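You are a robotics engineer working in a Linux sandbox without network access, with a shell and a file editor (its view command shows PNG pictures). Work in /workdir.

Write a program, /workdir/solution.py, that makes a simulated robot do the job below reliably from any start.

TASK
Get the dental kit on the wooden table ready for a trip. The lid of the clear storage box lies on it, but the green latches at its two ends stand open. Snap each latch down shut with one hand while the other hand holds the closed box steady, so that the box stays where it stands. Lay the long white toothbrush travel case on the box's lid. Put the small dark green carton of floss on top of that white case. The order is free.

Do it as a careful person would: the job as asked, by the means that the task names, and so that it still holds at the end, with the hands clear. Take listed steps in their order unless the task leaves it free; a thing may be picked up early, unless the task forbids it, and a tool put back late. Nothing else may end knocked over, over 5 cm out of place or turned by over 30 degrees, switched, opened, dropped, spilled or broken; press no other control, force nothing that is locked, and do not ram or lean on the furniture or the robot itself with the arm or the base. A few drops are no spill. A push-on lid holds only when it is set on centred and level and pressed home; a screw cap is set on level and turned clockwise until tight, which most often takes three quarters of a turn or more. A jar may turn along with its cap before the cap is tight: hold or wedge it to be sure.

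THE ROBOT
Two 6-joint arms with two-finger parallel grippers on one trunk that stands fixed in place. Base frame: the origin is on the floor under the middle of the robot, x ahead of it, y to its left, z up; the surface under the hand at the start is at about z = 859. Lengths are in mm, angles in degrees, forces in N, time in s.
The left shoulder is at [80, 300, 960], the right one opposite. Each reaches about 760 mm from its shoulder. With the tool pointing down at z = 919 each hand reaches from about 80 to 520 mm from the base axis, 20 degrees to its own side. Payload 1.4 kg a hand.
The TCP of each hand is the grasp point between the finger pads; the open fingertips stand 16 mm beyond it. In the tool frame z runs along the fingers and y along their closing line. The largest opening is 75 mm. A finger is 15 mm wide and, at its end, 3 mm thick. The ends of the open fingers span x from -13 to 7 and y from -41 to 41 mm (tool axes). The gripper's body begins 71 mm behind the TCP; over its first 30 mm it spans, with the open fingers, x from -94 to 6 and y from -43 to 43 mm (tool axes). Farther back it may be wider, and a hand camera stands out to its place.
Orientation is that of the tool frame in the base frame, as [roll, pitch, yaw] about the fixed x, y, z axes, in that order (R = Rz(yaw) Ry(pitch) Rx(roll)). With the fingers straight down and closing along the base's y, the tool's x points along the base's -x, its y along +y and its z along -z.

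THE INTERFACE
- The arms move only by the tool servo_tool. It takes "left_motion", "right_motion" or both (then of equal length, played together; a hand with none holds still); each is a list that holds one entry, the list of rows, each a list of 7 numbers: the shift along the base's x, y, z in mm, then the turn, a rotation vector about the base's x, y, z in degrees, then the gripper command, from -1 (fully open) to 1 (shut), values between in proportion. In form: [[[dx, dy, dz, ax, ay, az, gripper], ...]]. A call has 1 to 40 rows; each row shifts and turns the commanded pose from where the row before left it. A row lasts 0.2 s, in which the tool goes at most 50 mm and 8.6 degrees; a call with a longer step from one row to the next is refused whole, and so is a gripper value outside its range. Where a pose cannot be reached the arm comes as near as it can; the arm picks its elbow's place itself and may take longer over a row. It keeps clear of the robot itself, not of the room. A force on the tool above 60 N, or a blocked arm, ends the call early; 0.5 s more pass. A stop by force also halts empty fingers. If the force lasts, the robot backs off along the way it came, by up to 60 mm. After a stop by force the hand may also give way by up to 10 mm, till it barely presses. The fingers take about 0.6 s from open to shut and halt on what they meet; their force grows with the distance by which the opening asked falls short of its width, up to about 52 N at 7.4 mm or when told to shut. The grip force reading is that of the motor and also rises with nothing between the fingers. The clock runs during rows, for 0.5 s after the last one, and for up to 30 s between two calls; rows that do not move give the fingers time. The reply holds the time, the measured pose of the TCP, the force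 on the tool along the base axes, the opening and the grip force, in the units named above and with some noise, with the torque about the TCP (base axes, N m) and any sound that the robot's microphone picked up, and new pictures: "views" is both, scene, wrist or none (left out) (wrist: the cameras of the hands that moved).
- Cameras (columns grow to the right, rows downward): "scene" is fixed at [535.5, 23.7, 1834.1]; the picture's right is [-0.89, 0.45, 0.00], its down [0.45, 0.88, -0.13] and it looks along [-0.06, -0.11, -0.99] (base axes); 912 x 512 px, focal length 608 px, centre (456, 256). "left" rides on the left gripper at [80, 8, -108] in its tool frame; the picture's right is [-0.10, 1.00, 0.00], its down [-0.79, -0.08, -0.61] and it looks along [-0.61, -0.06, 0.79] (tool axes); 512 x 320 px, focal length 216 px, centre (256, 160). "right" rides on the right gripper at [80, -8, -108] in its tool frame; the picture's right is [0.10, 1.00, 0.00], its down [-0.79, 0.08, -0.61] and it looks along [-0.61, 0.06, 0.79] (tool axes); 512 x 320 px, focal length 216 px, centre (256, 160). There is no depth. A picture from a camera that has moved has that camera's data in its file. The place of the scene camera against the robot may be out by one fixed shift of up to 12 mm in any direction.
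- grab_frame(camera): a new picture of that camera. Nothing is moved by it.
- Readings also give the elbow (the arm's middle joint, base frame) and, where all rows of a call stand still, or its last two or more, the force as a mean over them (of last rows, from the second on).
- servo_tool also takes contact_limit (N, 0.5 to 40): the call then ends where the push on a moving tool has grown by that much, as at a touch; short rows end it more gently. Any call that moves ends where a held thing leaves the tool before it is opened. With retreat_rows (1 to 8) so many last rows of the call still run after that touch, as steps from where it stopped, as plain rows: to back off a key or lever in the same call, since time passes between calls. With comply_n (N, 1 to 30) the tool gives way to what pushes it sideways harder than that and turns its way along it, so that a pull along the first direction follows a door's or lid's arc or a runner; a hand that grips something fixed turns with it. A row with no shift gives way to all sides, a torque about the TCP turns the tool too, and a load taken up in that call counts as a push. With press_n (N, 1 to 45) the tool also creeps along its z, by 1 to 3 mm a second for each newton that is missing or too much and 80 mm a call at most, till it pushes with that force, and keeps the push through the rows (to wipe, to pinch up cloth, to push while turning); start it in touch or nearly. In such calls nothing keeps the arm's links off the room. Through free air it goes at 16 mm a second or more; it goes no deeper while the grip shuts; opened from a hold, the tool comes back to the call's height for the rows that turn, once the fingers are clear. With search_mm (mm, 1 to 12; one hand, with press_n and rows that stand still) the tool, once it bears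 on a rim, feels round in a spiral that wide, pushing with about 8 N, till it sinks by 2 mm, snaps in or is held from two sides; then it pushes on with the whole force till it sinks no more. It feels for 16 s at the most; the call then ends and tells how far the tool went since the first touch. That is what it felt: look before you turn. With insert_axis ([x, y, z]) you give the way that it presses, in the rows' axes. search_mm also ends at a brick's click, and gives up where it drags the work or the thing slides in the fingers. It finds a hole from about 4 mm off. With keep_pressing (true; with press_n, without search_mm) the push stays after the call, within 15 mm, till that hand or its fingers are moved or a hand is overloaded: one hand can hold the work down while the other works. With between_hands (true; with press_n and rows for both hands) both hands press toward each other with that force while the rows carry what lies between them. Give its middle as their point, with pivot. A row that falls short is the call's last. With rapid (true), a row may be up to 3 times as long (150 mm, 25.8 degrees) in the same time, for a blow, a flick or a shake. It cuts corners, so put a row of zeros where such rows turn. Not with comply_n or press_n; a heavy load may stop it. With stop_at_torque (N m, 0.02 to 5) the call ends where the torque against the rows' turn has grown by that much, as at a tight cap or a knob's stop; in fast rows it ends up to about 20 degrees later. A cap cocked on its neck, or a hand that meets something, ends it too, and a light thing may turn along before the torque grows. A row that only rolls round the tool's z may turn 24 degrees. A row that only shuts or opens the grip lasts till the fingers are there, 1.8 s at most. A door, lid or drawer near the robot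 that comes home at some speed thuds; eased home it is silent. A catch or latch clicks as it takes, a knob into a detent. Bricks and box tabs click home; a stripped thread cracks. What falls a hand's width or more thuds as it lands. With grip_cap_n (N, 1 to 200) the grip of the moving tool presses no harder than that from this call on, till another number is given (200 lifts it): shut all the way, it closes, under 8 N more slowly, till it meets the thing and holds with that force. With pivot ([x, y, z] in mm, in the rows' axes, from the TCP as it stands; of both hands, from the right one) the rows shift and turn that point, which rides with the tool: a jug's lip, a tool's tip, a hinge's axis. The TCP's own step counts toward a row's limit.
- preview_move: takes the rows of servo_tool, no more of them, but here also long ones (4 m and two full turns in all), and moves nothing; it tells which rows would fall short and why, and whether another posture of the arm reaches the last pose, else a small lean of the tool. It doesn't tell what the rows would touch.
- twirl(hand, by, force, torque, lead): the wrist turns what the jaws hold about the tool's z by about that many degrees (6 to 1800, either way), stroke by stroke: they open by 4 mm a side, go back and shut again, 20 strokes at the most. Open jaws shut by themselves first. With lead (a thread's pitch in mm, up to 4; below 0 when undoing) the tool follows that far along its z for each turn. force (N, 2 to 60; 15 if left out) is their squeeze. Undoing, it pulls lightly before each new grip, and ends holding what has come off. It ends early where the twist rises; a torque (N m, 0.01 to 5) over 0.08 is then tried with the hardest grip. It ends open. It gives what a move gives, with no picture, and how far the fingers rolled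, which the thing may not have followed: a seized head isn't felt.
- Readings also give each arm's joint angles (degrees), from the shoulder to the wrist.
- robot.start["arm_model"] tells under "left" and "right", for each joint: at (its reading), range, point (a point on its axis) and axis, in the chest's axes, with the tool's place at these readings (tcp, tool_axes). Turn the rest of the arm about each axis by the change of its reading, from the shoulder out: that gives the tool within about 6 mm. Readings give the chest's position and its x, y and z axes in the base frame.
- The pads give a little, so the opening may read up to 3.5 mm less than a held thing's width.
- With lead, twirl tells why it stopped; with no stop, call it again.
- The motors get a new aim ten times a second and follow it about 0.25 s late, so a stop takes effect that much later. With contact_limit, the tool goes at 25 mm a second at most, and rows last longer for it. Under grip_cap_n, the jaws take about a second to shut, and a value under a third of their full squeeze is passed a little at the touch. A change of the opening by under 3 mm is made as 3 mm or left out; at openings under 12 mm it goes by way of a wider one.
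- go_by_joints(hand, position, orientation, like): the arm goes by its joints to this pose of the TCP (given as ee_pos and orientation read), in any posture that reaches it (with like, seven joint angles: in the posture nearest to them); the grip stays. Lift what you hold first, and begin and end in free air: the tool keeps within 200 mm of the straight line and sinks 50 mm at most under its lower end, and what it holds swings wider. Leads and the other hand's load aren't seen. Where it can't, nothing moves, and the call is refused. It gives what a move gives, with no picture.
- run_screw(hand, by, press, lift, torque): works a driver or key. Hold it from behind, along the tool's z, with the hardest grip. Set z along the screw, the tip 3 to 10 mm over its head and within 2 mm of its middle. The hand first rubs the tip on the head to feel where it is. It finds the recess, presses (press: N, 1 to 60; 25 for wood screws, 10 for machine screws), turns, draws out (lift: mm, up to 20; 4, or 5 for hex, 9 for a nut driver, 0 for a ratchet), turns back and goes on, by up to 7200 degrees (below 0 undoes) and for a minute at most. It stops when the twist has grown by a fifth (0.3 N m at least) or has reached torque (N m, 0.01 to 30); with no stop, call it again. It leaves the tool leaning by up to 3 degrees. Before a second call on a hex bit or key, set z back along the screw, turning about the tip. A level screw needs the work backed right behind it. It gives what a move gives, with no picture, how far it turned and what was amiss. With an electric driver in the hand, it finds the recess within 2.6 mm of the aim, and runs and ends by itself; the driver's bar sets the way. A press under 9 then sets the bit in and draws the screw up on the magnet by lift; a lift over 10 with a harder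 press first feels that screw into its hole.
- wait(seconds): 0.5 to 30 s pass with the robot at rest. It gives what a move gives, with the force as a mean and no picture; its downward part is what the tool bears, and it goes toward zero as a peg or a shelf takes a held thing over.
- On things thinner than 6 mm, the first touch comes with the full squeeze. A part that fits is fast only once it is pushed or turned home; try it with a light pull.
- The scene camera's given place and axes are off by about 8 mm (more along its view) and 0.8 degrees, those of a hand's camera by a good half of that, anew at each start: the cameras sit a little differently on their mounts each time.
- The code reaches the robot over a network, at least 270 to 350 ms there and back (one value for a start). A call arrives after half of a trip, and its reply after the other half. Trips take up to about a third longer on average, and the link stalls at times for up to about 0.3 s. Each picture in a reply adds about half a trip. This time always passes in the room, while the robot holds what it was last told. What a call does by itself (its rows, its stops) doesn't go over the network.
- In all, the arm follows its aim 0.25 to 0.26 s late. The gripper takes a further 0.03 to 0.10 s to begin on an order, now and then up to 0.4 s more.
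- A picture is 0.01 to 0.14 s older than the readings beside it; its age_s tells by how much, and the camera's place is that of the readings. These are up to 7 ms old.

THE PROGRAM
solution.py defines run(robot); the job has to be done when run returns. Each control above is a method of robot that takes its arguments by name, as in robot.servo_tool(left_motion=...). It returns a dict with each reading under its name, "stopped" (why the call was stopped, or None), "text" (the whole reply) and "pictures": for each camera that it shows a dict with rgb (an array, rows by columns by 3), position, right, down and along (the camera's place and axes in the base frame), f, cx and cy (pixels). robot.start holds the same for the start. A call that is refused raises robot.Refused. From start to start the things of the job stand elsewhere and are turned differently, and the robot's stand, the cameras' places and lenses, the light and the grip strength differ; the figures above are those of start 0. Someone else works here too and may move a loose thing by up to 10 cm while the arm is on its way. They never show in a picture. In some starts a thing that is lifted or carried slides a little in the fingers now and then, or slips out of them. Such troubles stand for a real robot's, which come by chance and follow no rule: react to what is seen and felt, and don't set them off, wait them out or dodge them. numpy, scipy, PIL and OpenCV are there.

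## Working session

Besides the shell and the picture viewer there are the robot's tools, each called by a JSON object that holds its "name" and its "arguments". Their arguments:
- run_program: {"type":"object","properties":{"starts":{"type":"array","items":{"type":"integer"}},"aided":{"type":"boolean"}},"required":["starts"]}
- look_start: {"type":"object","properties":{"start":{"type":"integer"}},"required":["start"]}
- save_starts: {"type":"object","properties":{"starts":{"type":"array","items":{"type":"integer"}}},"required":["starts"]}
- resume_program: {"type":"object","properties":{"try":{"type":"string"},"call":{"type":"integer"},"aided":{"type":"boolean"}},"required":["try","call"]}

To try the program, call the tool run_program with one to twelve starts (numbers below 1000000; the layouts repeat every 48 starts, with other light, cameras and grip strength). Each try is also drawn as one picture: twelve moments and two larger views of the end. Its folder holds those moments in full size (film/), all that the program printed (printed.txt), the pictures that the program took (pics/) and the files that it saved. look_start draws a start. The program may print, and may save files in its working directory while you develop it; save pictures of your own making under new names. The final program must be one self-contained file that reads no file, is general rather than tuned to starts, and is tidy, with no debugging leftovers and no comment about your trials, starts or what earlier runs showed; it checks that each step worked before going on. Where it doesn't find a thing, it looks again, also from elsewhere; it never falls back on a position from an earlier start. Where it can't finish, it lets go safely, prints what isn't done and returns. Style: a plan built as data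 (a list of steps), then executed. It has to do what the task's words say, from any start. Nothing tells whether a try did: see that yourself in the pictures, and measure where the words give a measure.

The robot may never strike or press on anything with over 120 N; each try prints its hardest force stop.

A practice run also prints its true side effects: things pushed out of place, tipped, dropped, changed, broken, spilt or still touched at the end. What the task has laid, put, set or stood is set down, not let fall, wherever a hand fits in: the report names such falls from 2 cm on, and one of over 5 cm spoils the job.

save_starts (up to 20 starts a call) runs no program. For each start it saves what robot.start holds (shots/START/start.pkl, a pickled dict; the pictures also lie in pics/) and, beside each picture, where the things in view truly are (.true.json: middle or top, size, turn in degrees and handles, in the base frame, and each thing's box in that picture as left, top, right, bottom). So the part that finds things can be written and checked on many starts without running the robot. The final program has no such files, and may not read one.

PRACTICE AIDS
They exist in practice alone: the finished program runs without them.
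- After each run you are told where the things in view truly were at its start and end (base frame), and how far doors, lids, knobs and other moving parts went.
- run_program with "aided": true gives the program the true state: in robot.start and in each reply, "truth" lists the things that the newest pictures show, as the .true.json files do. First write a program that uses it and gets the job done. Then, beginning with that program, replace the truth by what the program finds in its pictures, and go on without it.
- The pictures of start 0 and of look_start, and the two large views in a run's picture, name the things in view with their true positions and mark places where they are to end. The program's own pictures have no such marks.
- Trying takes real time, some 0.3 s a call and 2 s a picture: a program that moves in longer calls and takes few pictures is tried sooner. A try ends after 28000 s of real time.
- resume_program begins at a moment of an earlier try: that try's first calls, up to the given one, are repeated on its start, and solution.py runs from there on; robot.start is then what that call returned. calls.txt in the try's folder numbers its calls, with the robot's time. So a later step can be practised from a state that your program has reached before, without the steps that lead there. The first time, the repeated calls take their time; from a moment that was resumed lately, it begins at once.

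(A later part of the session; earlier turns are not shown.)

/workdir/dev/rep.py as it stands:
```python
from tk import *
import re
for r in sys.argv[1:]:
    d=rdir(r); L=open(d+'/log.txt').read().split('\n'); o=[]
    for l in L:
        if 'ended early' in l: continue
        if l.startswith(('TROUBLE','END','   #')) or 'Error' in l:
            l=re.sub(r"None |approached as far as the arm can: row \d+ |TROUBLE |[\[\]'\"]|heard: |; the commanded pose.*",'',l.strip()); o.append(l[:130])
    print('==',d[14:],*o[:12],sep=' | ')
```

```bash
cd /workdir && cat src/c_motion.py
```

```text
# ---------------------------------------------------------------- choosing poses

ROUGH_HAND = np.array([(0, 0, 4, 14), (-12, 0, -22, 28), (-22, 0, -66, 40), (-68, 36, -66, 34), (-68, -36, -66, 34),
                       (-44, 0, -122, 38), (40, 0, -122, 20), (88, 0, -119, 28)], float)
ELBOW_ROOM = np.r_[np.zeros(len(ROUGH_HAND) + 4), 10, 20, 30, 30, 20]   # which the robot keeps free of the other arm
TRUNK = np.array([20.0, 0, 700]), np.eye(3), np.array([240.0, 900, 220])
FIRM_PUSH = 34                         # the push on a latch that poses are chosen for
TIP_HALF = np.array([5.3, 1.5, 2])     # half the size of a fingertip
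PICK_BACKOFF = (90, 35, 0)      # along the fingers: the far look, the near look, the grasp


def leaning(rows):
    """Tool axes from rows of (lean about x, lean about y, roll)."""
    return spin(rows[..., :3] * [1, 1, 0]) @ rot(Z, rows[..., 2]) @ DOWN


def latch_forces(outward, push):
    """The pushing and the holding hand's forces; the holder takes most of the push and adds friction."""
    return -push * (outward + 0.12 * Z), 0.68 * push * outward - (13 + 0.7 * push) * Z


@dataclass
class Latching:
    """How the hands share the work on a latch."""
    latch: str
    pusher: str
    holder: str
    finger: int                 # 0 for both together, 1 or -1 for one of the open ones
    push: np.ndarray            # the pusher's leaning and its shift along the hinge
    hold: np.ndarray            # the holder's leaning and its place from the hinge


class Planner:
    """Chooses true joint angles that reach a goal with room to spare."""

    def __init__(self, world):
        self.world, self.arms = world, world.arms
        self.wariness = 0       # further room between the arms

    def strain(self, hand, q, margin=8):
        """Cost of coming near the joints' limits."""
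        arm, reading = self.arms[hand], q - self.world.joint_error(hand)
        left = np.minimum(reading - arm.low, arm.high - reading)
        return (0.1 * over(margin - left) ** 2 + 20 * over(-left)).sum(-1)

    def gaps(self, hand, q, balls, but=()):
        """The arm's distance from the table, from the robot's trunk and from each thing."""
        centres, radii = self.arms[hand].balls(q, balls)
        distances = [centres[..., 2] - self.world.top("table")]
        distances += [block_distance(centres, block) for block in (TRUNK, *self.world.obstacles(but).values())]
        return np.stack([(distance - radii).min(-1) for distance in distances], -1)

    def arm_gap(self, hand, q, other_q):
        own, own_radii = self.arms[hand].balls(q, ROUGH_HAND)
        other, radii = self.arms[OTHER[hand]].balls(other_q, ROUGH_HAND)
        between = cdist(own.reshape(-1, 3), other.reshape(-1, 3)) - np.resize(radii + ELBOW_ROOM, other.size // 3)
        return (between.min(-1).reshape(own.shape[:-1]) - own_radii - ELBOW_ROOM).min(-1) - self.wariness

    def crowding(self, hand, q, balls, but=()):
        """Cost of a working pose near the table or near things; the fingertips may go nearer than the rest."""
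        tips = balls[:, 2] > -20
        near, rest = self.gaps(hand, q, balls[tips], but), self.gaps(hand, q, balls[~tips], but)
        return (over(9 - near[..., 1:]) ** 2).sum(-1) + 0.5 * (over(12 - rest) ** 2).sum(-1)

    def load(self, hand, opening):
        """The balls of a hand together with points over what it holds."""
        balls = hand_balls(opening)
        for name, thing in self.world.things.items():
            if thing.support == hand:
                origin, axes, size = self.world.block(name)
                points = np.vstack([BRICK * size * [1, share, 1] for share in (0.15, 0.45, 0.75, 1)])
                balls.append(np.c_[placed(points, origin, axes), np.zeros(len(points))])
        return np.vstack(balls)

    def route(self, hand, start, goal, opening, other_q):
        """A smooth path of joint angles that keeps away from the things and from the other arm."""
        arm, balls = self.arms[hand], self.load(hand, opening)
        way = np.linspace(0, 1, 15)[:, None]
        line = start + (goal - start) * way ** 2 * (3 - 2 * way)

        def paths(rows):
            return line + 3 * way * (1 - way) * ((1 - way) * rows[..., None, :6] + way * rows[..., None, 6:])

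        def gaps(q):
            return np.concatenate([self.gaps(hand, q, balls), self.arm_gap(hand, q, other_q)[..., None]], -1)

        def cost(rows):
            q = paths(rows)
            length = norm(np.diff(arm.pose(q)[0], axis=-2)) + 2 * norm(np.diff(q, axis=-2))
            return (over(wanted - gaps(q)) ** 2).sum((-1, -2)) + self.strain(hand, q).sum(-1) + 0.5 * length.sum(-1)

        free, tcp = gaps(line), arm.pose(line)[0]
        wanted = np.minimum(32, np.minimum(*(free[k] + 0.35 * norm(tcp - tcp[k])[:, None] for k in (0, -1))))
        if (free > wanted - 3).all():
            return line
        path = paths(minimise(cost, np.zeros(12), np.tile([25, 35, 35, 35, 25, 25], 2), 240, 10)[0])
        if (gaps(path) < np.minimum(free[[0, -1]].min(0), 5) - 4).any():
            raise Trouble(f"no free way for the {hand} hand")
        return np.clip(path, arm.low, arm.high)

    def view(self, hand, points, other_q, distance, seen_from=()):
        """A pose from which the hand's camera has these points in view, away from earlier viewpoints."""
        arm, (mount, mount_axes) = self.arms[hand], self.world.mounts[hand]

        def cost(q):
            tcp, axes = arm.pose(q)
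            eye = tcp + axes @ mount
            local = (points - eye[:, None]) @ axes @ mount_axes
            across, down = np.degrees([abs(np.arctan2(local[..., 0], local[..., 2])),
                                       np.arctan2(local[..., 1], local[..., 2])])
            hidden = over(across, 42) + over(abs(down), 30) + over(np.minimum(down + 9, 34 - across + 0.4 * down))
            sight = eye - points.mean(0)
            return ((hidden ** 2).mean(-1) + ((norm(sight) - distance) / 20) ** 2 + 40 * (1 - unit(sight)[:, 2])
                    + sum(over(160 - norm(eye - earlier)) ** 2 / 300 for earlier in seen_from) + self.strain(hand, q, 12)
                    + (over(65 - self.gaps(hand, q, self.load(hand, 75))) ** 2).sum(-1)
                    + over(60 - self.arm_gap(hand, q, other_q)) ** 2 + 15 * (1 + axes[:, 2, 2]) + (q[:, 5] / 50) ** 2)

        return minimise(cost, [20, 15, 85, 30, 90, 0], [45, 50, 55, 52, 45, 100])[0]

    def latch_stroke(self, hand, latch, finger, rows, depth=20, overshoot=0):
        """Joint angles that take a fingertip from above an open latch round with it till it is down.
        rows: leaning and shift along the hinge."""
        origin, axes = self.world.hinge(latch)
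        tool = leaning(rows)[..., None, :, :]
        way = np.array([(0, 16, 30), (0, 16, 30), (0, 17, 10), (0, 16.5, -6), (0, 14, 3 - depth),
                        (0, LATCH_PLATE[1][2] - overshoot, -depth)])
        tips = origin + (way + rows[..., None, 3:] * X) @ axes.T
        tips[..., :1, :] += 22 * (Z - tool[..., 2])
        corner = fingertip(finger) - TIP_HALF * np.tanh(4 * axes[:, 1] @ tool)
        return self.arms[hand].solve(tips - apply(tool, corner), tool)

    def lid_touch(self, hand, latch, rows):
        """Joint angles that bring the shut fingertips down on the lid; rows: leaning and place from the hinge."""
        origin, axes = self.world.hinge(latch)
        tool = leaning(rows)[..., None, :, :]
        tips = origin + rows[..., None, 3:] @ axes.T[:2] + np.outer(np.array([40, 18, 0]) + HINGE_INSET[1] + 3, Z)
        return self.arms[hand].solve(tips - tool @ fingertip(0), tool)

    def touch_cost(self, hand, latch, finger, q, force):
        """Cost of strokes q that end with a fingertip, and nothing else, pushing on the box."""
        arm, balls, tip = self.arms[hand], np.vstack(hand_balls(75 * abs(finger))), fingertip(finger)
        tcp, tool = arm.pose(q[:, -1])
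        centres = placed(balls[:, :3], tcp, tool)
        origin, axes, size = self.world.block("box")
        tub, lid = (origin, axes, size - 10 * Y), (origin + (size[2] - 11) * Z, axes, np.r_[size[:2] + [10, 0], 11])
        from_box = np.minimum(block_distance(centres, tub), block_distance(centres, lid)) - balls[:, 3]
        from_latch = block_distance(centres, self.world.plate(latch, 0)) - balls[:, 3]
        higher = centres[..., 2] - (tcp + tool @ tip)[:, 2:]
        too_near = np.maximum(np.minimum(0.12 * norm(balls[:, :3] - tip) - 1, 10) - from_box,
                              np.minimum(0.2 * higher - 0.5, 10) - from_latch)
        return (self.strain(hand, q).max(-1) + 0.2 * self.strain(hand, arm.pushing(q[:, -1], tip, force), 3)
                + 100 * over(arm.wind_up(q[:, -1], tip, force), 0.7) ** 2
                + 3 * over(too_near).max(-1) ** 2 + 15 * (1 + tool[:, 2, 2])
                + self.crowding(hand, q[:, -1], balls, ("box", latch)))

    def latch_push(self, hand, latch, finger, other_q):
        """The best way for this finger to push a latch, leaving room for the other arm: cost and row."""
        force = latch_forces(self.world.hinge(latch)[1][:, 1], FIRM_PUSH)[0]

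        def cost(rows):
            q = self.latch_stroke(hand, latch, finger, rows)
            return (self.touch_cost(hand, latch, finger, q, force) + (rows[:, 3] / 12) ** 2 + 5 * abs(finger)
                    + 0.15 * over(50 - self.arm_gap(hand, q[:, ::5], other_q)).max(-1))

        return minimise(cost, np.zeros(4), [85, 85, 180, 24], 3000, 10)[::-1]

    def box_hold(self, hand, latch, line, other_q, other_aim):
        """The best way to hold the box against a push at this place along the hinge: cost and row.
        The other arm goes through other_q and is commanded as far as other_aim."""
        force = latch_forces(self.world.hinge(latch)[1][:, 1], FIRM_PUSH)[1]

        def cost(rows):
            q = self.lid_touch(hand, latch, rows)
            aim = self.arms[hand].pushing(q[:, -1], fingertip(0), force)
            return (self.touch_cost(hand, latch, 0, q, force) + 0.02 * over(20 - self.arm_gap(hand, aim, other_aim)) ** 2
                    + 0.3 * over(30 - self.arm_gap(hand, q[:, ::2], other_q)).max(-1) ** 2
                    + ((rows[:, 3] - line) / 12) ** 2 + ((rows[:, 4] + 165) / 30) ** 2)

        return minimise(cost, [0, 0, 0, 0, -155], [65, 65, 180, 50, 65], 3000)[::-1]

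    def latching(self, latch):
        """The best way to share a latch between the hands."""
        force, ways = latch_forces(self.world.hinge(latch)[1][:, 1], FIRM_PUSH)[0], []
        for pusher, holder in OTHER.items():
            unhindered = self.lid_touch(holder, latch, self.box_hold(holder, latch, 0, PARKED, PARKED)[1])[-1]
            (cost, push), finger = min(((self.latch_push(pusher, latch, finger, unhindered), finger)
                                        for finger in (0, 1, -1)), key=lambda way: way[0][0])
            stroke = self.latch_stroke(pusher, latch, finger, push)
            aim = self.arms[pusher].pushing(stroke[-1], fingertip(finger), force)
            hold_cost, hold = self.box_hold(holder, latch, push[3], stroke[[0, 2, -1]], aim)
            ways.append((cost + 0.5 * hold_cost, Latching(latch, pusher, holder, finger, push, hold)))
        return min(ways, key=lambda way: way[0])[1]

    def setting_down(self, hand, target, grip, rows, heights):
        """Joint angles that hold a thing at these heights over a target.
        grip: the thing's foot and axes in the tool frame; rows: (across, along, turn) on the target."""
        origin, axes, size = self.world.block(target)
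        tool = rot(Z, heading(axes[:, 0]) + rows[..., 2]) @ np.swapaxes(grip[1], -1, -2)
        tcp = origin + rows[..., :2] @ axes.T[:2] + size[2] * Z - apply(tool, grip[0])
        return self.arms[hand].solve(tcp[..., None, :] + np.outer(heights, Z), tool[..., None, :, :])

    def setting_cost(self, hand, name, target, grip, rows, balls):
        q = self.setting_down(hand, target, grip, rows, (30, 0))
        cost = self.strain(hand, q).max(-1) + self.crowding(hand, q[:, 1], balls[balls[:, 2] < -20], (name,))
        askew = abs((rows[:, 2] + 90) % 180 - 90)
        if target != "box":
            return cost + (askew / 25) ** 2 + (rows[:, 1] / 15) ** 2
        origin, axes, _ = self.world.block(target)
        from_other = norm((origin + rows[:, :2] @ axes.T[:2] - self.arms[OTHER[hand]].base)[:, :2])
        return (cost + (askew / 12) ** 2 + (rows[:, 0] / 10) ** 2 + (rows[:, 1] / 10) ** 2
                + (over(from_other, 540) / 20) ** 2)

    def setting(self, hand, name, target):
        """The best row for setting down what the hand holds."""
        origin, axes, size = self.world.block(name)
        balls = np.vstack(hand_balls(min(abs(axes[1]) @ size + 20, 75)))
        return minimise(lambda rows: self.setting_cost(hand, name, target, (origin, axes), rows, balls),
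                        [0, 0, 0], LEEWAY[target], 1000)[0]

    def grip(self, name, quarter, rows):
        """A thing's foot and axes in the tool frame, and the opening that goes round it.
        rows: (tilt about the closing line, roll and turn against the thing, shift along the thing)."""
        size = self.world.block(name)[2]
        tool = rot(Z, 90 * quarter + rows[..., 2]) @ rot(X, rows[..., 1]) @ rot(Y, rows[..., 0]) @ DOWN
        width = size[1 - quarter % 2]
        opening = min(width + 26, 75)
        height = 4.5 + 5.5 * abs(tool[..., 2, 0]) + over(opening / 2 * abs(tool[..., 2, 1]), 2.5)
        middle = rows[..., 3:4] * Y * (size[1] > 70) + size[2] / 2 * Z
        tip = middle + tool[..., 2] * ((height - size[2] / 2) / tool[..., 2, 2])[..., None]
        axes = np.swapaxes(tool, -1, -2)
        return (FINGER[0, 0] * Z - apply(axes, tip), axes), opening

    def taking(self, hand, name, grip):
        """Joint angles that approach a thing and end with it at this place in the tool frame."""
        origin, axes, _ = self.world.block(name)
        tool = (axes @ np.swapaxes(grip[1], -1, -2))[..., None, :, :]
        return self.arms[hand].solve(origin - apply(tool, grip[0][..., None, :] + np.outer(PICK_BACKOFF, Z)), tool)

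    def transfer(self, hand, name, target, quarter):
        """The best grasp from one side that also lets the hand set the thing on its target: cost and row."""
        def cost(rows):
            grip, opening = self.grip(name, quarter, rows)
            balls, q = np.vstack(hand_balls(opening)), self.taking(hand, name, grip)
            return (self.strain(hand, q).max(-1) + self.crowding(hand, q[:, 1:], balls, (name,)).max(-1)
                    + self.crowding(hand, q[:, 2], balls[balls[:, 2] < -70])
                    + self.setting_cost(hand, name, target, grip, rows[:, 4:], balls)
                    + ((rows[:, :4] / [18, 150 / opening, 3, 12]) ** 2).sum(-1) + opening / 5)

        row, least = minimise(cost, np.zeros(7), [55, 22, 18, 60, *LEEWAY[target]], 2400, 10)
        return least, row


# ---------------------------------------------------------------- moving

class Body:
    """Drives the arms by joint angles and keeps the newest readings."""
    FRICTION = np.array([0.17, 0.73, 0.45, 0.32, 0.3, 0.24])    # degrees by which a moving joint trails

    def __init__(self, robot):
        self.robot, self.clicks = robot, 0
        self.arms = {hand: Arm(hand, robot.start) for hand in HANDS}
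        shots = self.read(robot.start)
        self.world = World(self.arms, shots)
        for hand in HANDS:
            self.world.observe(shots[hand])
        self.command, self.adrift = dict(self.joints), set()
        self.aim = dict.fromkeys(HANDS, 75)
        self.lead = {hand: np.zeros(6) for hand in HANDS}

    def read(self, reply):
        self.joints = {hand: np.delete(np.array(reply[hand + "_joint angles"], float), 2) for hand in HANDS}
        self.openings = {hand: reply[hand + "_gripper_width"] for hand in HANDS}
        self.clicks += any(line.startswith("heard") and "click" in line for line in reply["text"].splitlines())
        return {camera: Shot(camera, picture, self.joints, self.openings)
                for camera, picture in (reply.get("pictures") or {}).items()}

    def true(self, hand):
        return self.joints[hand] + self.world.joint_error(hand)

    def place(self, hand):
        return self.arms[hand].pose(self.true(hand))[0]

    def anchor(self, hand):
        """Rows are relative, so after a stop the commanded pose has to be made known again."""
        tcp, axes = self.arms[hand].pose(self.command[hand])
        try:
            reply = self.robot.go_by_joints(hand=hand, position=tcp.tolist(), like=np.insert(self.command[hand], 2, 0).tolist(),
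                                            orientation=Rotation.from_matrix(axes).as_euler("xyz", degrees=True).tolist())
        except self.robot.Refused:
            return
        self.read(reply)
        if reply["stopped"]:
            self.command[hand] = self.joints[hand]
        else:
            self.adrift.remove(hand)

    def drive(self, commands, step=30, rest=0, and_back=False, **options):
        """Send the hands through lists of commanded joint angles, by at most step mm a row, and rest for some rows."""
        for hand in sorted(self.adrift):
            self.anchor(hand)
        paths = {hand: np.vstack([self.command[hand], np.clip(path, self.arms[hand].low - [0, 0, 4, 0, 0, 0] + 0.5,
                                                              self.arms[hand].high - 0.5)])
                 for hand, path in commands.items()}

        def rows(hand, q):
            tcp, axes = self.arms[hand].pose(q)
            turns = Rotation.from_matrix(axes[1:] @ np.swapaxes(axes[:-1], 1, 2)).as_rotvec()
            return np.c_[np.diff(tcp, axis=0), np.degrees(turns), np.full(len(turns), 1 - self.aim[hand] / 37.5)]

        def along(path, marks):
            return np.stack([np.interp(marks, np.arange(len(path)), column) for column in path.T], -1)

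        count = len(next(iter(paths.values())))
        marks = np.linspace(0, count - 1, 20 * count - 19)
        fine = np.array([rows(hand, along(path, marks)) for hand, path in paths.items()])
        need = np.maximum(norm(fine[..., :3]) / step, norm(fine[..., 3:6]) / min(7.5, step / 2)).max(0)
        run = np.r_[0, np.cumsum(need + 1e-9)]
        marks = np.interp(np.linspace(0, run[-1], int(run[-1]) + 2), run, marks)
        marks = np.r_[marks, [marks[-1]] * rest, marks[-2::-1] if and_back else []]
        for first in range(0, len(marks) - 1, 40):
            pieces = {hand: along(path, marks[first:first + 41]) for hand, path in paths.items()}
            reply = self.robot.servo_tool(**{hand + "_motion": [rows(hand, q).tolist()] for hand, q in pieces.items()},
                                          **options)
            shots = self.read(reply)
            if reply["stopped"] or "out of reach" in reply["text"]:
                self.command.update({hand: self.joints[hand] for hand in paths})
                self.adrift.update(paths)
                raise Trouble(f"a move ended early ({reply['stopped'] or 'out of reach'})")
            self.command.update({hand: q[-1] for hand, q in pieces.items()})
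        return shots

    def follow(self, hand, path, step=30, within=None):
        """Move through true joint angles, then correct till within so many mm."""
        arm, path = self.arms[hand], np.atleast_2d(path) - self.world.joint_error(hand)
        path += over(arm.low[2] - 2 - path[:, 2:3]) * [0, -0.5, 1, -0.5, 0, 0]      # beyond reach: as near as may be
        correction = 0
        for _ in range(3):
            commands, last = [], self.joints[hand]
            for q in path:
                moving = abs(q - last) > 0.08
                self.lead[hand] = lead = np.where(moving, np.sign(q - last) * self.FRICTION, self.lead[hand])
                commands += ([] if commands else [last + lead]) + [q + lead + correction]
                last = np.where(moving, q, last)
            self.drive({hand: commands}, step, rest=1)
            if within is None or norm(arm.pose(path[-1])[0] - arm.pose(self.joints[hand])[0]) < within:
                return
            path, correction = path[-1:], correction + 0.5 * (path[-1] - self.joints[hand])

    def press(self, pushes, step, utmost=None, **options):
        """Let fingertips push on what they touch. pushes: by hand, the joint angles at the touch, the tip and
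        the force. The hand named by utmost may be led so far that the robot itself ends the push."""
        commands = {}
        for hand, (q, tip, force) in pushes.items():
            arm = self.arms[hand]
            excess = max(1, arm.wind_up(q, tip, force) / (1.35 if hand == utmost else 1), norm(force) / max(PUSHES))
            commands[hand] = [arm.pushing(q, tip, force / excess)]
        self.drive(commands, step, **options)

    def fingers(self, hand, opening, force=200):
        self.aim[hand] = min(opening, 75)
        self.drive({hand: [self.command[hand]]}, rest=3, grip_cap_n=force)

    def shoot(self, camera):
        hand = camera if camera in HANDS else HANDS[0]
        return self.drive({hand: [self.command[hand]]}, views="wrist" if camera in HANDS else "scene")[camera]
```

```bash
cd /workdir && cat src/d_job.py
```

```text
# ---------------------------------------------------------------- the job

class Job:
    """The steps of the plan. Each checks its own result and raises Trouble if that is not right."""

    def __init__(self, robot):
        self.body = Body(robot)
        self.world = self.body.world
        self.planner = Planner(self.world)
        self.troubles = Trouble, robot.Refused
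        self.done, self.unseen, self.taken_at = set(), set(SIZES), {}
        self.deeper, self.lookouts = dict.fromkeys(LATCH_END, 0), iter(LOOKOUTS * ATTEMPTS)

    def travel(self, hand, goal, step=35):
        body = self.body
        body.follow(hand, self.planner.route(hand, body.true(hand), goal, body.openings[hand],
                                             body.true(OTHER[hand]))[1:], step)

    def shift(self, hand, goal, within=None):
        """Move a hand a short way to a place, turning it only as far as its reach needs."""
        arm, start = self.body.arms[hand], self.body.true(hand)
        tcp, axes = arm.pose(start)

        def cost(q):
            there, turned = arm.pose(q)
            return (norm(there - goal) / 2) ** 2 + 100 * ((turned - axes) ** 2).sum((1, 2)) + self.planner.strain(hand, q)

        end = minimise(cost, start, np.full(6, 2 + norm(goal - tcp) / 3), 1500, 12)[0]
        self.body.follow(hand, np.linspace(start, end, 4)[1:], 18, within)

    def rise(self, hand, height):
        """Lift a hand while drawing it back along its fingers."""
        tcp, axes = self.world.tool(hand, self.body.joints)
        self.shift(hand, tcp + height * unit(Z - axes[:, 2]))

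    def parked(self, hand):
        return norm(self.body.joints[hand] - PARKED) < 5

    def park(self, *hands):
        for hand in hands:
            if not self.parked(hand):
                self.travel(hand, PARKED + self.world.joint_error(hand))

    def look(self, hand, name, may_be_hidden=False):
        """Take a picture in which a thing must be found, where it was or anywhere else."""
        shot = self.body.shoot(hand)
        seen = self.world.observe(shot, [name])[name]
        if not (seen or (seen is None and may_be_hidden) or self.world.find(name, shot)):
            raise Trouble(f"the {name} is not seen where it was")

    def view(self, hand, points, distance, seen_from=()):
        self.travel(hand, self.planner.view(hand, points, self.body.true(OTHER[hand]), distance, seen_from))
        return self.body.shoot(hand)

    def search(self, *needed):
        """See all things with the scene camera; for a needed one that it misses, look over the table with the hands."""
        def take_in(shot):
            seen = self.world.observe(shot, self.unseen)
            from_below = sorted(self.unseen, key=lambda name: (len(RAISED.get(name, ())), name))
            self.unseen -= {name for name in from_below if seen.get(name) or self.world.find(name, shot)}

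        self.park(*HANDS)
        self.unseen = set(SIZES)
        take_in(self.body.shoot("scene"))
        while self.unseen.intersection(needed):
            spot = next(self.lookouts, None)
            if not spot:
                raise Trouble(f"the {min(self.unseen.intersection(needed))} is nowhere to be seen")
            hand = "left" if spot[1] > 0 else "right"
            self.park(OTHER[hand])
            take_in(self.view(hand, [*spot, self.world.top("table")] + BRICK * [200, 200, 0], 330))

    def need(self, *names):
        if self.unseen.intersection(names):
            self.search(*names)

    def survey(self):
        """Find the things, and show them to each hand from two sides, which measures that arm's errors too."""
        world = self.world
        for hand in HANDS:
            if not self.parked(hand):
                self.rise(hand, 130)
        self.search("box", *GRIP_FORCE)
        for hand, arm in self.body.arms.items():
            name = min(GRIP_FORCE, key=lambda name: norm(world.block(name)[0] - arm.base))
            latch = min(LATCH_END, key=lambda latch: norm(world.hinge(latch)[0] - arm.base))
            points = np.vstack([placed(BRICK * size, origin, axes)
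                                for origin, axes, size in (world.block(name), world.plate(latch, 90))])
            eyes = []
            for _ in range(4):
                shot = self.view(hand, points, 270, eyes)
                seen = world.observe(shot, [name])
                eyes.append(world.camera(shot)[0])
                for other in SIZES:
                    if other not in seen or (other == name and not seen[name]):
                        world.find(other, shot)
                if len(eyes) > 1 and seen["box"]:
                    break
            self.park(hand)

    def stroke(self, way, *end):
        return self.planner.latch_stroke(way.pusher, way.latch, way.finger, way.push, *end)

    def hold_box(self, way):
        """Bring the pusher over the latch and set the holder down on the lid; returns the holder's joint angles."""
        body, world, planner = self.body, self.world, self.planner
        if planner.arm_gap(way.pusher, self.stroke(way), body.true(way.holder)).min() < 50:
            self.park(way.holder)
        body.fingers(way.pusher, 75 * abs(way.finger))
        body.fingers(way.holder, 0)
        self.travel(way.pusher, self.stroke(way)[0])
        seen = [world.observe(body.shoot(way.pusher), ["box"])["box"]]
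        self.travel(way.holder, planner.lid_touch(way.holder, way.latch, way.hold)[0])
        for hand in (way.holder, way.pusher):
            if hand == way.pusher:
                body.follow(hand, self.stroke(way)[1], 12)
            seen.append(world.observe(body.shoot(hand))["box"])
            if not any(seen[-2:]):
                raise Trouble("the box is not seen where it was")
        body.follow(way.holder, planner.lid_touch(way.holder, way.latch, way.hold)[1:], 10)
        for share in (0.5, 1):
            touch = body.joints[way.holder]
            body.press({way.holder: (touch, fingertip(0), share * latch_forces(X, 0)[1])}, 10)
        return touch

    def start_latch(self, way):
        """Take the open latch down out of its detent, bearing on it harder if it holds the fingertip up."""
        body, arm = self.body, self.body.arms[way.pusher]
        _, above, touch, past = self.stroke(way)[:4]
        body.follow(way.pusher, above, 12, within=4)
        body.follow(way.pusher, [touch, past], 5)
        for force in (*DETENT_PUSHES, None):
            if body.place(way.pusher)[2] < arm.pose(past)[0][2] + 9:
                return
            if force:
                body.press({way.pusher: (touch - self.world.joint_error(way.pusher), fingertip(way.finger), -force * Z)},
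                           8, rest=1, and_back=True)
        raise Trouble("the latch does not fold")

    def fold_latch(self, way):
        """Fold the latch on till the fingertip lies against it, anew if that is too near the hinge.
        Returns whether the latch has clicked already."""
        body, arm = self.body, self.body.arms[way.pusher]
        depth = np.interp(-leaning(way.push)[2, 2], (0, 1), PUSH_DEPTHS) + self.deeper[way.latch]
        height = arm.pose(self.stroke(way, depth)[-1])[0][2]
        depth -= over(arm.pose(self.stroke(way)[3])[0][2] - body.place(way.pusher)[2])
        for count in range(3):
            if count:
                body.follow(way.pusher, self.stroke(way)[3], 8)
            clicks = body.clicks
            body.follow(way.pusher, self.stroke(way, depth, 2)[4:], 3)
            too_high = body.place(way.pusher)[2] - height
            if too_high < 3 or body.clicks > clicks:
                break
            depth += min(too_high - 1, 5)
        return body.clicks > clicks

    def snap_latch(self, way, holding):
        """Push on the folded latch, harder each time, till it clicks; the holder pushes against that."""
        body, outward = self.body, self.world.hinge(way.latch)[1][:, 1]
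        touch, clicks = body.joints[way.pusher], body.clicks
        shut = body.arms[way.pusher].pose(self.stroke(way)[-1])[0]
        for strength in PUSHES:
            push, hold = latch_forces(outward, strength)
            try:
                body.press({way.pusher: (touch, fingertip(way.finger), push), way.holder: (holding, fingertip(0), hold)},
                           17, utmost=strength == max(PUSHES) and way.pusher, rest=4, and_back=True)
            except Trouble:
                if body.clicks == clicks:
                    raise
            if body.clicks > clicks:
                return
            if (shut - body.place(way.pusher)) @ outward > 2:
                self.deeper[way.latch] = max(self.deeper[way.latch] - 4, -5)
                raise Trouble("the finger has slid off the latch")
        self.deeper[way.latch] += 3
        raise Trouble("the latch has not clicked")

    def leave_latch(self, way):
        """Take the pusher out and up, farther out if the latch catches it; then let the box go."""
        body, outward = self.body, self.world.hinge(way.latch)[1][:, 1]
        touch = body.arms[way.pusher].pose(self.stroke(way)[-1])[0]
        for room in (12 if way.latch in self.done else 22, 30, 42):
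            self.shift(way.pusher, touch + room * outward, within=4)
            self.shift(way.pusher, touch + room * outward + 60 * Z)
            if body.place(way.pusher)[2] > touch[2] + 42:
                break
        body.follow(way.holder, self.planner.lid_touch(way.holder, way.latch, way.hold)[::-1], 15)
        self.world.doubt("box", (2, 2, 0, 0, 0, 1))

    def shut_latch(self, latch):
        """One hand holds the box by its lid while the other folds the latch down and pushes till it clicks."""
        body, world = self.body, self.world
        if latch in self.done:
            return
        self.need("box")
        way = self.planner.latching(latch)
        holding = self.hold_box(way)
        try:
            self.start_latch(way)
            if not self.fold_latch(way):
                self.snap_latch(way, holding)
            self.done.add(latch)
        finally:
            world.assume(world.at[latch], *((0, 2) if latch in self.done else (30, 30)))
            self.leave_latch(way)

    def lies_on(self, name, target):
        """Whether a thing is believed to lie well inside the top of another."""
        origin, axes, size = self.world.block(target)
        offset = abs((self.world.block(name)[0] - origin) @ axes)[:2]
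        return self.world.things[name].support == target and bool((offset < size[:2] * [0.3, 0.38]).all())

    def check_held(self, hand, name):
        origin, axes, size = self.world.block(name)
        if not -7 < self.body.openings[hand] - size[abs(axes[1]).argmax()] < 5:
            raise Trouble(f"the {name} is not squarely between the fingers")

    def reach_for(self, name, target):
        """Bring open fingers round a thing in a way that suits its target, looking on the way.
        Returns the hand, or None if the thing has been moved meanwhile."""
        body, world, planner = self.body, self.world, self.planner
        origin, axes, size = world.block(name)
        ways = [(hand, quarter) for hand, arm in body.arms.items() for quarter in range(4)
                if size[1 - quarter % 2] < 60 and arm.side * origin[1] < 120]
        (cost, row), hand, quarter = min(((planner.transfer(hand, name, target, quarter), hand, quarter)
                                          for hand, quarter in ways), key=lambda way: way[0][0])
        if cost > 1000:
            raise Trouble(f"the {name} cannot be reached")
        grip, opening = planner.grip(name, quarter, row)
        self.park(OTHER[hand])
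        body.fingers(hand, opening)
        self.travel(hand, planner.taking(hand, name, grip)[0])
        for stage in range(3):
            if stage:
                body.follow(hand, planner.taking(hand, name, grip)[1:stage + 1], 10, within=2)
            self.look(hand, name, may_be_hidden=stage == 2)
            place, turn, shape = world.block(name)
            if norm(place - origin) > 8 or norm(np.cross(turn[0], axes[0])) > 0.1 or abs(shape[2] - size[2]) > 4:
                if stage:
                    self.rise(hand, 50)
                return None
            origin = place
        return hand

    def pick(self, name, target):
        """Take a thing and lift it; returns the hand."""
        body, world = self.body, self.world
        hand = next(filter(None, (self.reach_for(name, target) for _ in range(4))), None)
        if not hand:
            raise Trouble(f"the {name} does not stay in one place")
        body.fingers(hand, 0, GRIP_FORCE[name])
        self.taken_at[hand] = body.true(hand), world.things[name].support
        world.hold(name, hand, body.joints)
        self.check_held(hand, name)
        self.rise(hand, 40)
        self.check_held(hand, name)
        return hand

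    def release(self, hand, name, support):
        """Open the fingers from a thing that stands on its support, and draw the hand back."""
        body, world = self.body, self.world
        origin, axes, _ = world.block(name, None, body.joints)
        world.lay(name, support, origin, heading(axes[:, 1]) - 90, 4)
        body.fingers(hand, body.openings[hand] + 22)
        self.rise(hand, 60)

    def put(self, name, target):
        """Carry a thing over its target, lower it there and let go."""
        body, world, planner = self.body, self.world, self.planner
        self.need(name, target)
        if name in self.done and self.lies_on(name, target):
            return
        if target != "box" and not self.lies_on(target, "box"):
            raise Trouble(f"the {target} is not in its place")
        hand = self.pick(name, target)

        def above(*heights):
            return planner.setting_down(hand, target, world.block(name), row, heights)

        shot = body.shoot("scene")
        if world.observe(shot, [target])[target] is False:
            world.find(target, shot)
        row = planner.setting(hand, name, target)
        self.travel(hand, above(35)[0], 22)
        self.check_held(hand, name)
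        world.observe(body.shoot(hand), [name])
        body.follow(hand, above(12), 6, within=2)
        world.observe(body.shoot(hand), [name])
        self.check_held(hand, name)
        body.follow(hand, above(10, -3), 4)
        self.check_held(hand, name)
        self.release(hand, name, target)
        self.done.add(name)
        self.search(name, target)
        if not self.lies_on(name, target):
            raise Trouble(f"the {name} does not lie well on the {target}")

    def withdraw(self):
        """With the hands parked, see once more that everything is as asked."""
        self.search("box", *GRIP_FORCE)
        self.park(*HANDS)
        self.world.find("box", self.body.shoot("scene"))
        for entry in PLAN:
            args = entry.get("args")
            if entry["step"] == "put" and not self.lies_on(*args):
                raise Trouble("the {} is not on the {}".format(*args))
            if entry["step"] == "shut_latch" and self.world.get(*args)[0] > 35:
                self.done.discard(*args)
                raise Trouble("a latch stands open")

    def make_safe(self):
        """After trouble: stop pressing, put back what is still held, and take the hands away."""
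        body, world = self.body, self.world
        body.drive({hand: [body.joints[hand]] for hand in HANDS}, 15, rest=4)
        for hand, arm in body.arms.items():
            name = next((name for name, thing in world.things.items() if thing.support == hand), None)
            if name:
                grasp, support = self.taken_at[hand]
                tcp, axes = arm.pose(grasp)
                if body.openings[hand] > 8 and norm(arm.pose(body.true(hand))[0] - tcp) > 8:
                    self.travel(hand, arm.solve(tcp + 15 * (Z - axes[:, 2]), axes), 20)
                    body.follow(hand, grasp, 5)
                self.release(hand, name, support)
            elif not self.parked(hand):
                self.rise(hand, 60)
        self.park(*HANDS)

    def attempt(self, step, *args):
        """Try a step a few times, making safe and looking afresh in between; returns what stood in its way."""
        for count in range(ATTEMPTS):
            self.planner.wariness = 15 * count
            try:
                return step(*args)
            except self.troubles as trouble:
                last, self.unseen = trouble, set(SIZES)
            for _ in range(ATTEMPTS):
                with suppress(*self.troubles):
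                    self.make_safe()
                    break
        return last


def run(robot):
    job = Job(robot)
    for _ in range(PASSES):
        troubles = {entry["goal"]: job.attempt(getattr(job, entry["step"]), *entry.get("args", ())) for entry in PLAN}
        if not any(troubles.values()):
            return
    for goal, trouble in troubles.items():
        if trouble:
            print(f"Not done: {goal} ({trouble})")
```

```bash
cd /workdir/dev && cat hook.py && (timeout 500 python3 mock.py 0 9:m > /tmp/m1.txt 2>&1 & timeout 500 python3 mock.py 13:s 26 > /tmp/m2.txt 2>&1; wait; tail -20 /tmp/m1.txt /tmp/m2.txt)
```

```text
# ---- dev hook
import pickle, copy, time, traceback
_run=run
def run(robot):
    np.set_printoptions(suppress=True,precision=1,linewidth=250)
    L=open('log.txt','w'); D=[]; T={}; N=[0]; W=[None]; B=[None]; MV=[]
    def say(*a): print(*a,file=L,flush=True)
    def note(r):
        t=r.get('truth')
        if t:
            if isinstance(t,dict): t=t.get('things',t)
            T.update({x['name']:x for x in t})
        for p in (r.get('pictures') or {}).values(): p['call']=N[0]
    class Proxy:
        start=robot.start; Refused=robot.Refused
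        def __getattr__(s,k):
            def f(**kw):
                r=getattr(robot,k)(**kw); N[0]+=1; note(r)
                ex=[l for l in r['text'].split('\n') if l.startswith('heard') or 'reach' in l or 'stopp' in l or 'itself' in l]
                if ex or r['stopped']: say('   #%d'%N[0],r['stopped'],ex)
                MV.append((N[0],kw,{k:v for k,v in r.items() if k not in('pictures','truth')}))
                return r
            return f
    note(robot.start)
    def wrap(cls,name,before=None,after=None):
        f=getattr(cls,name)
        def g(s,*a,**k):
            if before: before(s,*a,**k)
            r=f(s,*a,**k)
            if after: after(r,s,*a,**k)
            return r
        setattr(cls,name,g)
    def meta(r,s,camera,picture,*a): s.meta={k:v for k,v in picture.items() if k!='rgb'}
    wrap(Shot,'__init__',None,meta)
    wrap(Body,'__init__',lambda s,*a:B.__setitem__(0,s))
    F=[]
    def snap(w): return w.mean.copy(),w.covariance.copy(),copy.deepcopy({k:vars(t) for k,t in w.things.items()})
    def pre(kind):
        def f(w,*a,**k):
            W[0]=w; F.clear(); sh=[x for x in a if isinstance(x,Shot)][0]
            D.append(dict(kind=kind,args=[x for x in a if x is not sh],kw=k,shot=(sh.camera,sh.meta,sh.joints,sh.openings),before=snap(w),truth=dict(T),mounts=w.mounts))
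        return f
    def post(r,w,*a,**k):
        d=D[-1]; d['after']=snap(w); c=d['shot'][0]; j=''
        if c in HANDS: j=w.tool(c,d['shot'][2])[0]-w.tool(c,d['shot'][2],d['before'][0])[0]
        say('  ',len(D)-1,d['kind'],'#%d'%d['shot'][1]['call'],c,d['args'],j,*(F if d['kind']!='find' else sorted([f for f in F if '!' not in f],key=lambda f:int(f[3:].split('/')[0]))[-2:]),r if d['kind']=='find' else '')
    wrap(World,'observe',pre('observe'),post); wrap(World,'find',pre('find'),post)
    wrap(World,'fit',None,lambda f,w,n,s,*a:f and F.append('%s%s%.0f/%.0f/%.0f'%(n[:2],' ' if f.good() else '!',f.share*100,f.cover*100,f.surprise)))
    for n in('survey','shut_latch','put','withdraw','make_safe','search','release'):
        if hasattr(Job,n): wrap(Job,n,lambda s,*a,n=n,**k:say(n,a,'#%d'%N[0],'cpu %.0f'%time.process_time()))
    wrap(Job,'check_held',lambda s,h,n:say('   width',s.body.openings[h],'#%d'%N[0]))
    wrap(Planner,'transfer',None,lambda r,s,*a:r[0]<300 and say('   plan',a,round(r[0]),r[1]))
    wrap(Planner,'latching',None,lambda r,s,*a:say('   plan',*vars(r).values()))
    wrap(Trouble,'__init__',lambda s,*a:say('TROUBLE',*a,'#%d'%N[0]))
    def fol(r,s,h,path,step=30,within=None,free=True):
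        if step<=18: say('   go',h,'#%d'%N[0],'err',s.arms[h].pose(s.true(h))[0]-s.arms[h].pose(np.atleast_2d(path)[-1])[0],'F',np.array(MV[-1][2][h+'_force']))
    wrap(Body,'follow',None,fol)
    try: _run(Proxy())
    except Exception: say(traceback.format_exc()); raise
    finally:
        say('END #%d'%N[0],'cpu %.0f'%time.process_time()); pickle.dump((D,MV,{k:v for k,v in robot.start.items() if k!='pictures'}),open('dbg.pkl','wb'))tail: option used in invalid context -- 2
```

```bash
cd /workdir/dev && python3 rep.py 021:67; ls ..; ls ../runs* | tail -30
```

```text
== | 021_start67 | #30 click | #50 click | #68 stopped in row 4 (right hand): the held thing left the tool | #111 left hand out of reach, (row 2: the arm cant take that pose from this posture; short by 5.0 mm and 1.0 degrees) | END #144 cpu 52
__pycache__
dev
pics
runs
shots
solution.py
src
start0
016_start20
016_start26
016_start9
017_start11
017_start15
017_start20
017_start35
017_start74
018_start15
018_start2
018_start21
018_start22
018_start3
018_start33
018_start6
018_start8
019_start22
020_start22
021_start52
021_start53
021_start55
021_start58
021_start60
021_start62
021_start64
021_start65
021_start66
021_start67
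021_start71
021_start72
```

```bash
cd /workdir/dev && tail -n 20 /tmp/m1.txt; tail -n 20 /tmp/m2.txt; sed -n '/put (.floss/,/END/p' ../runs/021_start67/log.txt | cut -c1-220 | head -60
```

```text
== 0
  | [0.0, 0.0] | ('box', array([ 10., -10.])) | ('case', array([ 2., -0.])) |  | t238 cpu37
== 9:m
  move case [-68.8 -43.8   0. ]
  | [0.0, 0.0] | ('box', array([ 5., -5.])) | ('case', array([-2.,  4.])) |  | t374 cpu66 | the floss is not squarely between the fingers #105 | the floss is not squarely between the fingers #122 | the floss is not squarely between the fingers #139 | the floss is not on the case #145 | the floss is not on the case #148 | the floss is not on the case #151
== 13:s
Not done: lay the toothbrush case on the lid (the case is not squarely between the fingers)
Not done: put the floss on the case (the case is not in its place)
Not done: take the hands clear and check the result (the case is not on the box)
  | [0.0, 0.0] | ('table', array([-217.,    4.])) | ('table', array([-418.,  -97.])) | {('r', 'case', 'rise'), ('r', 'case', 'drive')} | t410 cpu61 | the case is not squarely between the fingers #78 | the case is not squarely between the fingers #95 | the case is not squarely between the fingers #112 | the case is not in its place #117 | the case is not in its place #119 | the case is not in its place #121
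== 26
  | [0.0, 0.0] | ('box', array([1., 7.])) | ('case', array([-2.,  6.])) |  | t246 cpu36
put ('floss', 'case') #95 cpu 34
   plan ('left', 'floss', 'case', 0) 21 [-45.2  -1.2  -2.9   0.    0.    0.9   0.3]
   plan ('left', 'floss', 'case', 1) 25 [33.9 -3.6 -3.8 12.3  0.  25.5 35.2]
   plan ('left', 'floss', 'case', 2) 60 [23.9  9.5 10.6 -2.3  0.  14.8 44.5]
   plan ('left', 'floss', 'case', 3) 20 [-43.3   0.8   0.7   0.2   0.   -1.2  43.4]
   30 observe #98 left [['floss']] [0.1 0.8 0.1] bo 94/88/0 lo 86/80/1 ca!34/62/0 ca!34/62/0 ca!34/62/0 ca!34/62/0 ca!34/62/0 fl 100/73/0 fl 100/73/0 
   go left #100 err [ 0.8  0.1 -0.7] F [3.6 0.9 0.1]
   31 observe #101 left [['floss']] [-0.3 -1.7 -0.5] bo 84/81/1 lo 95/88/4 ca 100/59/0 fl 98/62/1 fl 96/62/0 
   go left #104 err [ 0.4 -0.4  0.1] F [ 4.1  0.7 -1.1]
   32 observe #105 left [['floss']] [0.8 0.8 0.8] bo 85/92/1 lo 100/81/1 fl 80/64/1 fl 79/63/0 
   width 28.0 #106
   go left #107 err [ 2.  -2.9 -0. ] F [ 4.7  0.3 -0.2]
   width 28.0 #107
   33 observe #108 scene [['case']]  bo 98/81/0 lo 82/77/0 fl 76/77/0 te 98/78/0 ca 82/92/0 ca 86/93/0 
   width 28.0 #109
   34 observe #110 left [['floss']] [-0.4  0.7  2. ] ca!50/47/2 ca!41/47/2 ca!44/47/2 ca!41/47/3 ca!38/47/2 te!57/77/0 te 60/77/0 te!55/77/0 te 60/77/0 te!56/76/0 fl 97/81/11 fl 95/85/1 
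   #111 None ["left hand out of reach, approached as far as the arm can: row 2 (row 2: the arm can't take that pose from this posture; short by 5.0 mm and 1.0 degrees)"]
TROUBLE a move ended early (out of reach) #111
make_safe () #111 cpu 41
   go left #115 err [ 2.9 -0.2  4.5] F [-3.5 -0.5  3.8]
release ('left', 'floss', 'table') #115 cpu 42
   go left #117 err [-2.7  0.9 -1.4] F [5.5 1.  0.5]
put ('floss', 'case') #118 cpu 42
search ('floss', 'case') #118 cpu 42
   35 observe #119 scene [{'lozenges', 'floss', 'tester', 'box', 'case'}]  bo 98/81/0 bo 100/81/0 lo 82/77/0 lo 82/77/0 fl 79/81/0 fl 79/80/0 ca 82/92/0 ca 88/93/0 te 98/78/0 te 98/78/0 
   plan ('left', 'floss', 'case', 0) 27 [-45.3  -2.8  -6.7   0.2   0.   -1.    0.7]
   plan ('left', 'floss', 'case', 1) 23 [ 33.8   2.9  -6.8   4.8   0.   -4.7 149.5]
   plan ('left', 'floss', 'case', 2) 62 [24.6 10.5  8.6 11.6  0.   6.6 47.3]
   plan ('left', 'floss', 'case', 3) 20 [-43.6   0.9   0.6   0.    0.   -1.2  43.3]
   36 observe #122 left [['floss']] [-0.1  0.5  0.1] bo 92/89/0 lo 86/79/0 ca!32/64/0 ca!32/64/0 ca!32/64/0 ca!32/64/0 ca!32/64/0 fl 100/76/1 fl 100/77/0 
   go left #123 err [-1.3 -0.3 -1.3] F [-0.1  0.7  1.1]
   37 observe #124 left [['floss']] [ 0.6 -0.1 -0.2] bo 89/90/0 lo 95/86/1 ca 81/59/0 fl 96/65/0 fl 96/64/0 
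   go left #127 err [-0.7 -0.2  0.9] F [-0.3  1.  -2. ]
   38 observe #128 left [['floss']] [-0.1  0.3 -0.8] bo 89/92/0 lo 100/79/1 fl 71/67/1 fl 71/67/1 fl 71/67/1 fl 71/67/1 fl 71/67/1 fl 71/67/0 
   width 28.0 #129
   go left #130 err [-0.1 -1.4 -0.8] F [3.8 0.7 0. ]
   width 28.0 #130
   39 observe #131 scene [['case']]  bo 98/82/0 lo 82/77/0 fl 80/90/4 te 98/78/0 ca 84/93/0 ca 89/93/0 
   width 28.0 #132
   40 observe #133 left [['floss']] [-0.7 -0.9  0.8] ca!50/56/1 ca!50/56/1 ca!47/56/1 ca!47/56/1 ca!50/56/1 te 62/77/0 te 62/77/0 te 62/77/0 te 62/77/0 te 62/77/0 fl 84/66/0 fl 86/67/0 
   go left #136 err [0.3 0.1 0.5] F [ 4.8 -2.1  2.7]
   41 observe #137 left [['floss']] [-0.3 -1.3  0.8] ca!58/45/1 ca!58/45/1 ca!58/45/1 ca!47/46/5 ca!58/45/1 te 59/74/0 te!55/74/0 te 62/74/0 te 59/73/0 te!36/76/0 fl 71/66/0 fl 71/66/0 fl 71/66/0 fl 71/66/0 fl 71/66/0 fl
   width 28.0 #137
   go left #138 err [ 0.6 -0.1  6.5] F [ 7.  -2.6  4. ]
   width 28.0 #138
release ('left', 'floss', 'case') #138 cpu 50
   go left #140 err [-0.9  0.  -2.9] F [ 4.1 -2.5  1.7]
search ('floss', 'case') #140 cpu 50
   42 observe #142 scene [{'lozenges', 'floss', 'tester', 'box', 'case'}]  bo 100/81/0 bo 100/82/0 lo 82/77/0 lo 82/77/0 fl 100/83/1 fl 100/83/0 ca 77/87/0 ca 92/87/0 te 98/78/0 te 98/78/0 
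withdraw () #142 cpu 50
search ('box', 'case', 'floss') #142 cpu 50
   43 observe #143 scene [{'lozenges', 'floss', 'tester', 'box', 'case'}]  bo 100/82/0 bo 100/84/0 lo 82/77/0 lo 82/77/0 fl 100/83/0 fl 100/83/0 ca 92/87/0 ca 92/87/0 te 98/78/0 te 98/78/0 
   44 find #144 scene ['box']  bo 98/77/0 bo 100/84/0 True
END #144 cpu 52
```

```bash
cd /workdir/dev && cat mock.py
```

```text
"""mock.py START[:events] ...   events: m(ove) s(lip out) b(locked) n(o click at first) d(eaf) t(ipped)"""
import sys,os,inspect,copy,pickle,time
os.environ['OMP_NUM_THREADS']=os.environ['OPENBLAS_NUM_THREADS']='1'
from t4 import *
COL=dict(case=(.9,.89,.85),floss=(.08,.5,.2),lozenges=(.75,.1,.06),tester=(.8,.6,.08))
class Mock:
    class Refused(Exception): pass
    def __init__(s,i,ev):
        st,sh,_=load(i); s.w=true_world(i); s.ev=list(ev); s.rng=np.random.default_rng(i); s.t=0; s.hits=set(); s.pressed=set()
        s.q=dict(sh['left'].joints); s.cmd={h:s.w.arms[h].pose(s.q[h]) for h in HANDS}; s.open=dict.fromkeys(HANDS,75.); s.pics=st['pictures']; s.sh=sh
        s.start={**st,**s.reply(list(sh))}
    def reply(s,cams=(),text='',stopped=None):
        r=dict(text=text,stopped=stopped,t=s.t,pictures={c:s.render(c) for c in cams})
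        for h in HANDS: r.update({h+'_joint angles':np.insert(s.q[h],2,0).round(1).tolist(),h+'_gripper_width':s.open[h],h+'_force':[0,0,0]})
        return r
    def render(s,c):
        w=s.w; sh=copy.copy(s.sh[c]); sh.joints,sh.openings=dict(s.q),dict(s.open); im=np.zeros(sh.tones.shape,np.float32)+WOOD.astype(np.float32)
        eye=w.camera(sh)[0]; parts=[]
        for p in [*w.things,*LATCH_END]:
            pts=w.points(p,sh); sup=w.things[p].support if p in w.things else 'box'
            parts.append((dict(table=0,box=1e3,case=2e3).get(sup,3e3)+500*(p=='case' and sup=='box')-norm(pts.mean(0)-eye),pts,COL.get(p,(.5,.43,.28) if p=='box' else (.45,.55,.15))))
        for _,pts,col in sorted(parts,key=lambda x:x[0]):
            px,d=w.project(pts,sh)
            if d.min()>5: fill_hull(im,px,col)
        if c in HANDS:
            for f in('finger A','finger B'): fill_hull(im,w.project(w.points(f,sh),sh)[0],(.1,.1,.1))
        else: im[cv2.dilate(w.clear_of_robot(sh),np.ones((9,9)))==0]=.15
        return dict(s.pics[c],rgb=np.clip(im*255+s.rng.normal(size=im.shape)*2,0,255).astype(np.uint8))
    def settle(s,n,o,yaw):
        s.w.things.pop(n); s.w.lay(n,str(s.w.beneath(n,o)),o,yaw,1)
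    def free_spot(s,n,o,r):
        for k in range(999):
            p=o+np.r_[s.rng.uniform(-r-k*.3,r+k*.3,2),0]; y=s.rng.uniform(0,180); sz=s.w.get(n)[6:]
            pts=placed(np.vstack([BRICK*sz*[1,f,1] for f in(.2,.6,1)]),np.r_[p[:2],s.w.top('table')],rot(Z,y))
            if all(block_distance(pts,b).min()>6 for b in s.w.obstacles((n,)).values()): return p,y
    def event(s,e,p):
        if e in s.ev and s.rng.random()<p: s.ev.remove(e); return True
    def go_by_joints(s,hand,position,orientation,like):
        s.cmd[hand]=np.array(position),Rotation.from_euler('xyz',orientation,degrees=True).as_matrix(); s.q[hand]=s.w.arms[hand].solve(*s.cmd[hand]); return s.reply()
    def servo_tool(s,views=None,grip_cap_n=None,**kw):
        w=s.w; fr={f.function:f.frame for f in inspect.stack(0)}; text=''; hands=[h for h in HANDS if h+'_motion' in kw]; assert len(hands)==len(kw); P=Planner(w)
        for h in hands:
            rows=np.array(kw[h+'_motion'][0]); arm=w.arms[h]; s.t+=(len(rows)*.2+.9)/len(hands)
            assert 1<=len(rows)<=40 and norm(rows[:,:3]).max()<=50 and norm(rows[:,3:6]).max()<=8.6 and abs(rows[:,6]).max()<=1,rows
            held=next((n for n,t in w.things.items() if t.support==h),None)
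            for k,row in enumerate(rows):
                s.cmd[h]=s.cmd[h][0]+row[:3],spin(row[3:6])@s.cmd[h][1]
                if 'press' in fr or ('fold_latch' in fr and fr['follow'].f_locals['step']==3 and k>=len(rows)-3): s.pressed.add(h)
                elif norm(arm.pose(s.q[h])[0]-s.cmd[h][0])<12 or not row[:6].any(): s.pressed.discard(h)
                if h not in s.pressed:
                    s.q[h]=arm.solve(*s.cmd[h])
                    if not('follow' in fr and fr['follow'].f_locals['step']<=10 and not fr['follow'].f_locals['within']):
                        g=P.gaps(h,s.q[h],P.load(h,s.open[h])); s.hits|={(h[0],n,[k for k in('rise','travel','follow','drive') if k in fr][0]) for n,x in zip(['table','trunk',*w.obstacles()],g) if x<-12 and n not in LATCH_END}
                if held and norm(row[:3])>9 and s.event('s',.15):
                    o,A,_=w.block(held,None,s.q); s.settle(held,*((o,heading(A[:,0])+20) if w.beneath(held,o)!='table' else s.free_spot(held,o,15))); s.open[h]=0
                    if s.event('t',1): w.mean[w.at[held][[6,8]]]=w.mean[w.at[held][[8,6]]]
                    print('  slip',held,w.things[held].support); held=None
                if norm(row[:3])>9 and s.event('b',.01): s.cmd[h]=arm.pose(s.q[h]+1); print('  block',[k for k in fr if k in('put','shut_latch','survey','press')],held); return s.reply(stopped='blocked')
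            aim=(1-rows[-1,6])*37.5
            if held and aim>s.open[h]:
                o,A,_=w.block(held,None,s.q); s.settle(held,o,heading(A[:,0])); held=None
            if not held:
                s.open[h]=aim
                for n in GRIP_FORCE:
                    o,A,sz=w.block(n); p,R=arm.pose(s.q[h])
                    if aim<1 and block_distance(p+14*R[:,2],(o,A,sz))<0 and grip_cap_n: w.hold(n,h,s.q); s.open[h]=sz[abs(A.T@R[:,1]).argmax()]
                    elif w.things[n].support=='table' and 60<norm(p-o)<130 and s.event('m',.3): s.settle(n,*s.free_spot(n,o,70)); print('  move',n,w.block(n)[0]-o)
        if 'press' in fr and fr['drive'].f_locals['and_back']:
            assert len(fr['drive'].f_locals['marks'])<=41; s.np=getattr(s,'np',0)+1
            p=w.tool(fr['shut_latch'].f_locals['way'].pusher,s.q)[0]; l=min(LATCH_END,key=lambda l:norm(w.hinge(l)[0]-p)); w.mean[w.at[l]]=10
            if 'd' not in s.ev and s.np>(5 if 'n' in s.ev else 1): text='heard: click'; w.mean[w.at[l]]=0
        return s.reply({None:[],'scene':['scene'],'wrist':hands}[views],text)
for a in sys.argv[1:]:
    i,_,ev=a.partition(':'); os.makedirs('/tmp/mock/'+a,exist_ok=True); os.chdir('/tmp/mock/'+a); print('==',a); t=time.time()
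    G={'__name__':'__main__'}; exec(compile(open('/workdir/solution.py').read(),'/workdir/solution.py','exec'),G); m=Mock(int(i),ev); G['run'](m); w=m.w
    print(' ',[float(w.get(l)[0]) for l in LATCH_END],*[(w.things[n].support,((w.block(n)[0]-w.block(b)[0])@w.block(b)[1])[:2].round()) for n,b in(('case','box'),('floss','case'))],m.hits or '','t%.0f cpu%.0f'%(m.t,time.time()-t),*[l[7:].strip()[:60] for l in open('log.txt') if l.startswith('TROUBLE')][:6],sep=' | ',flush=True)
```

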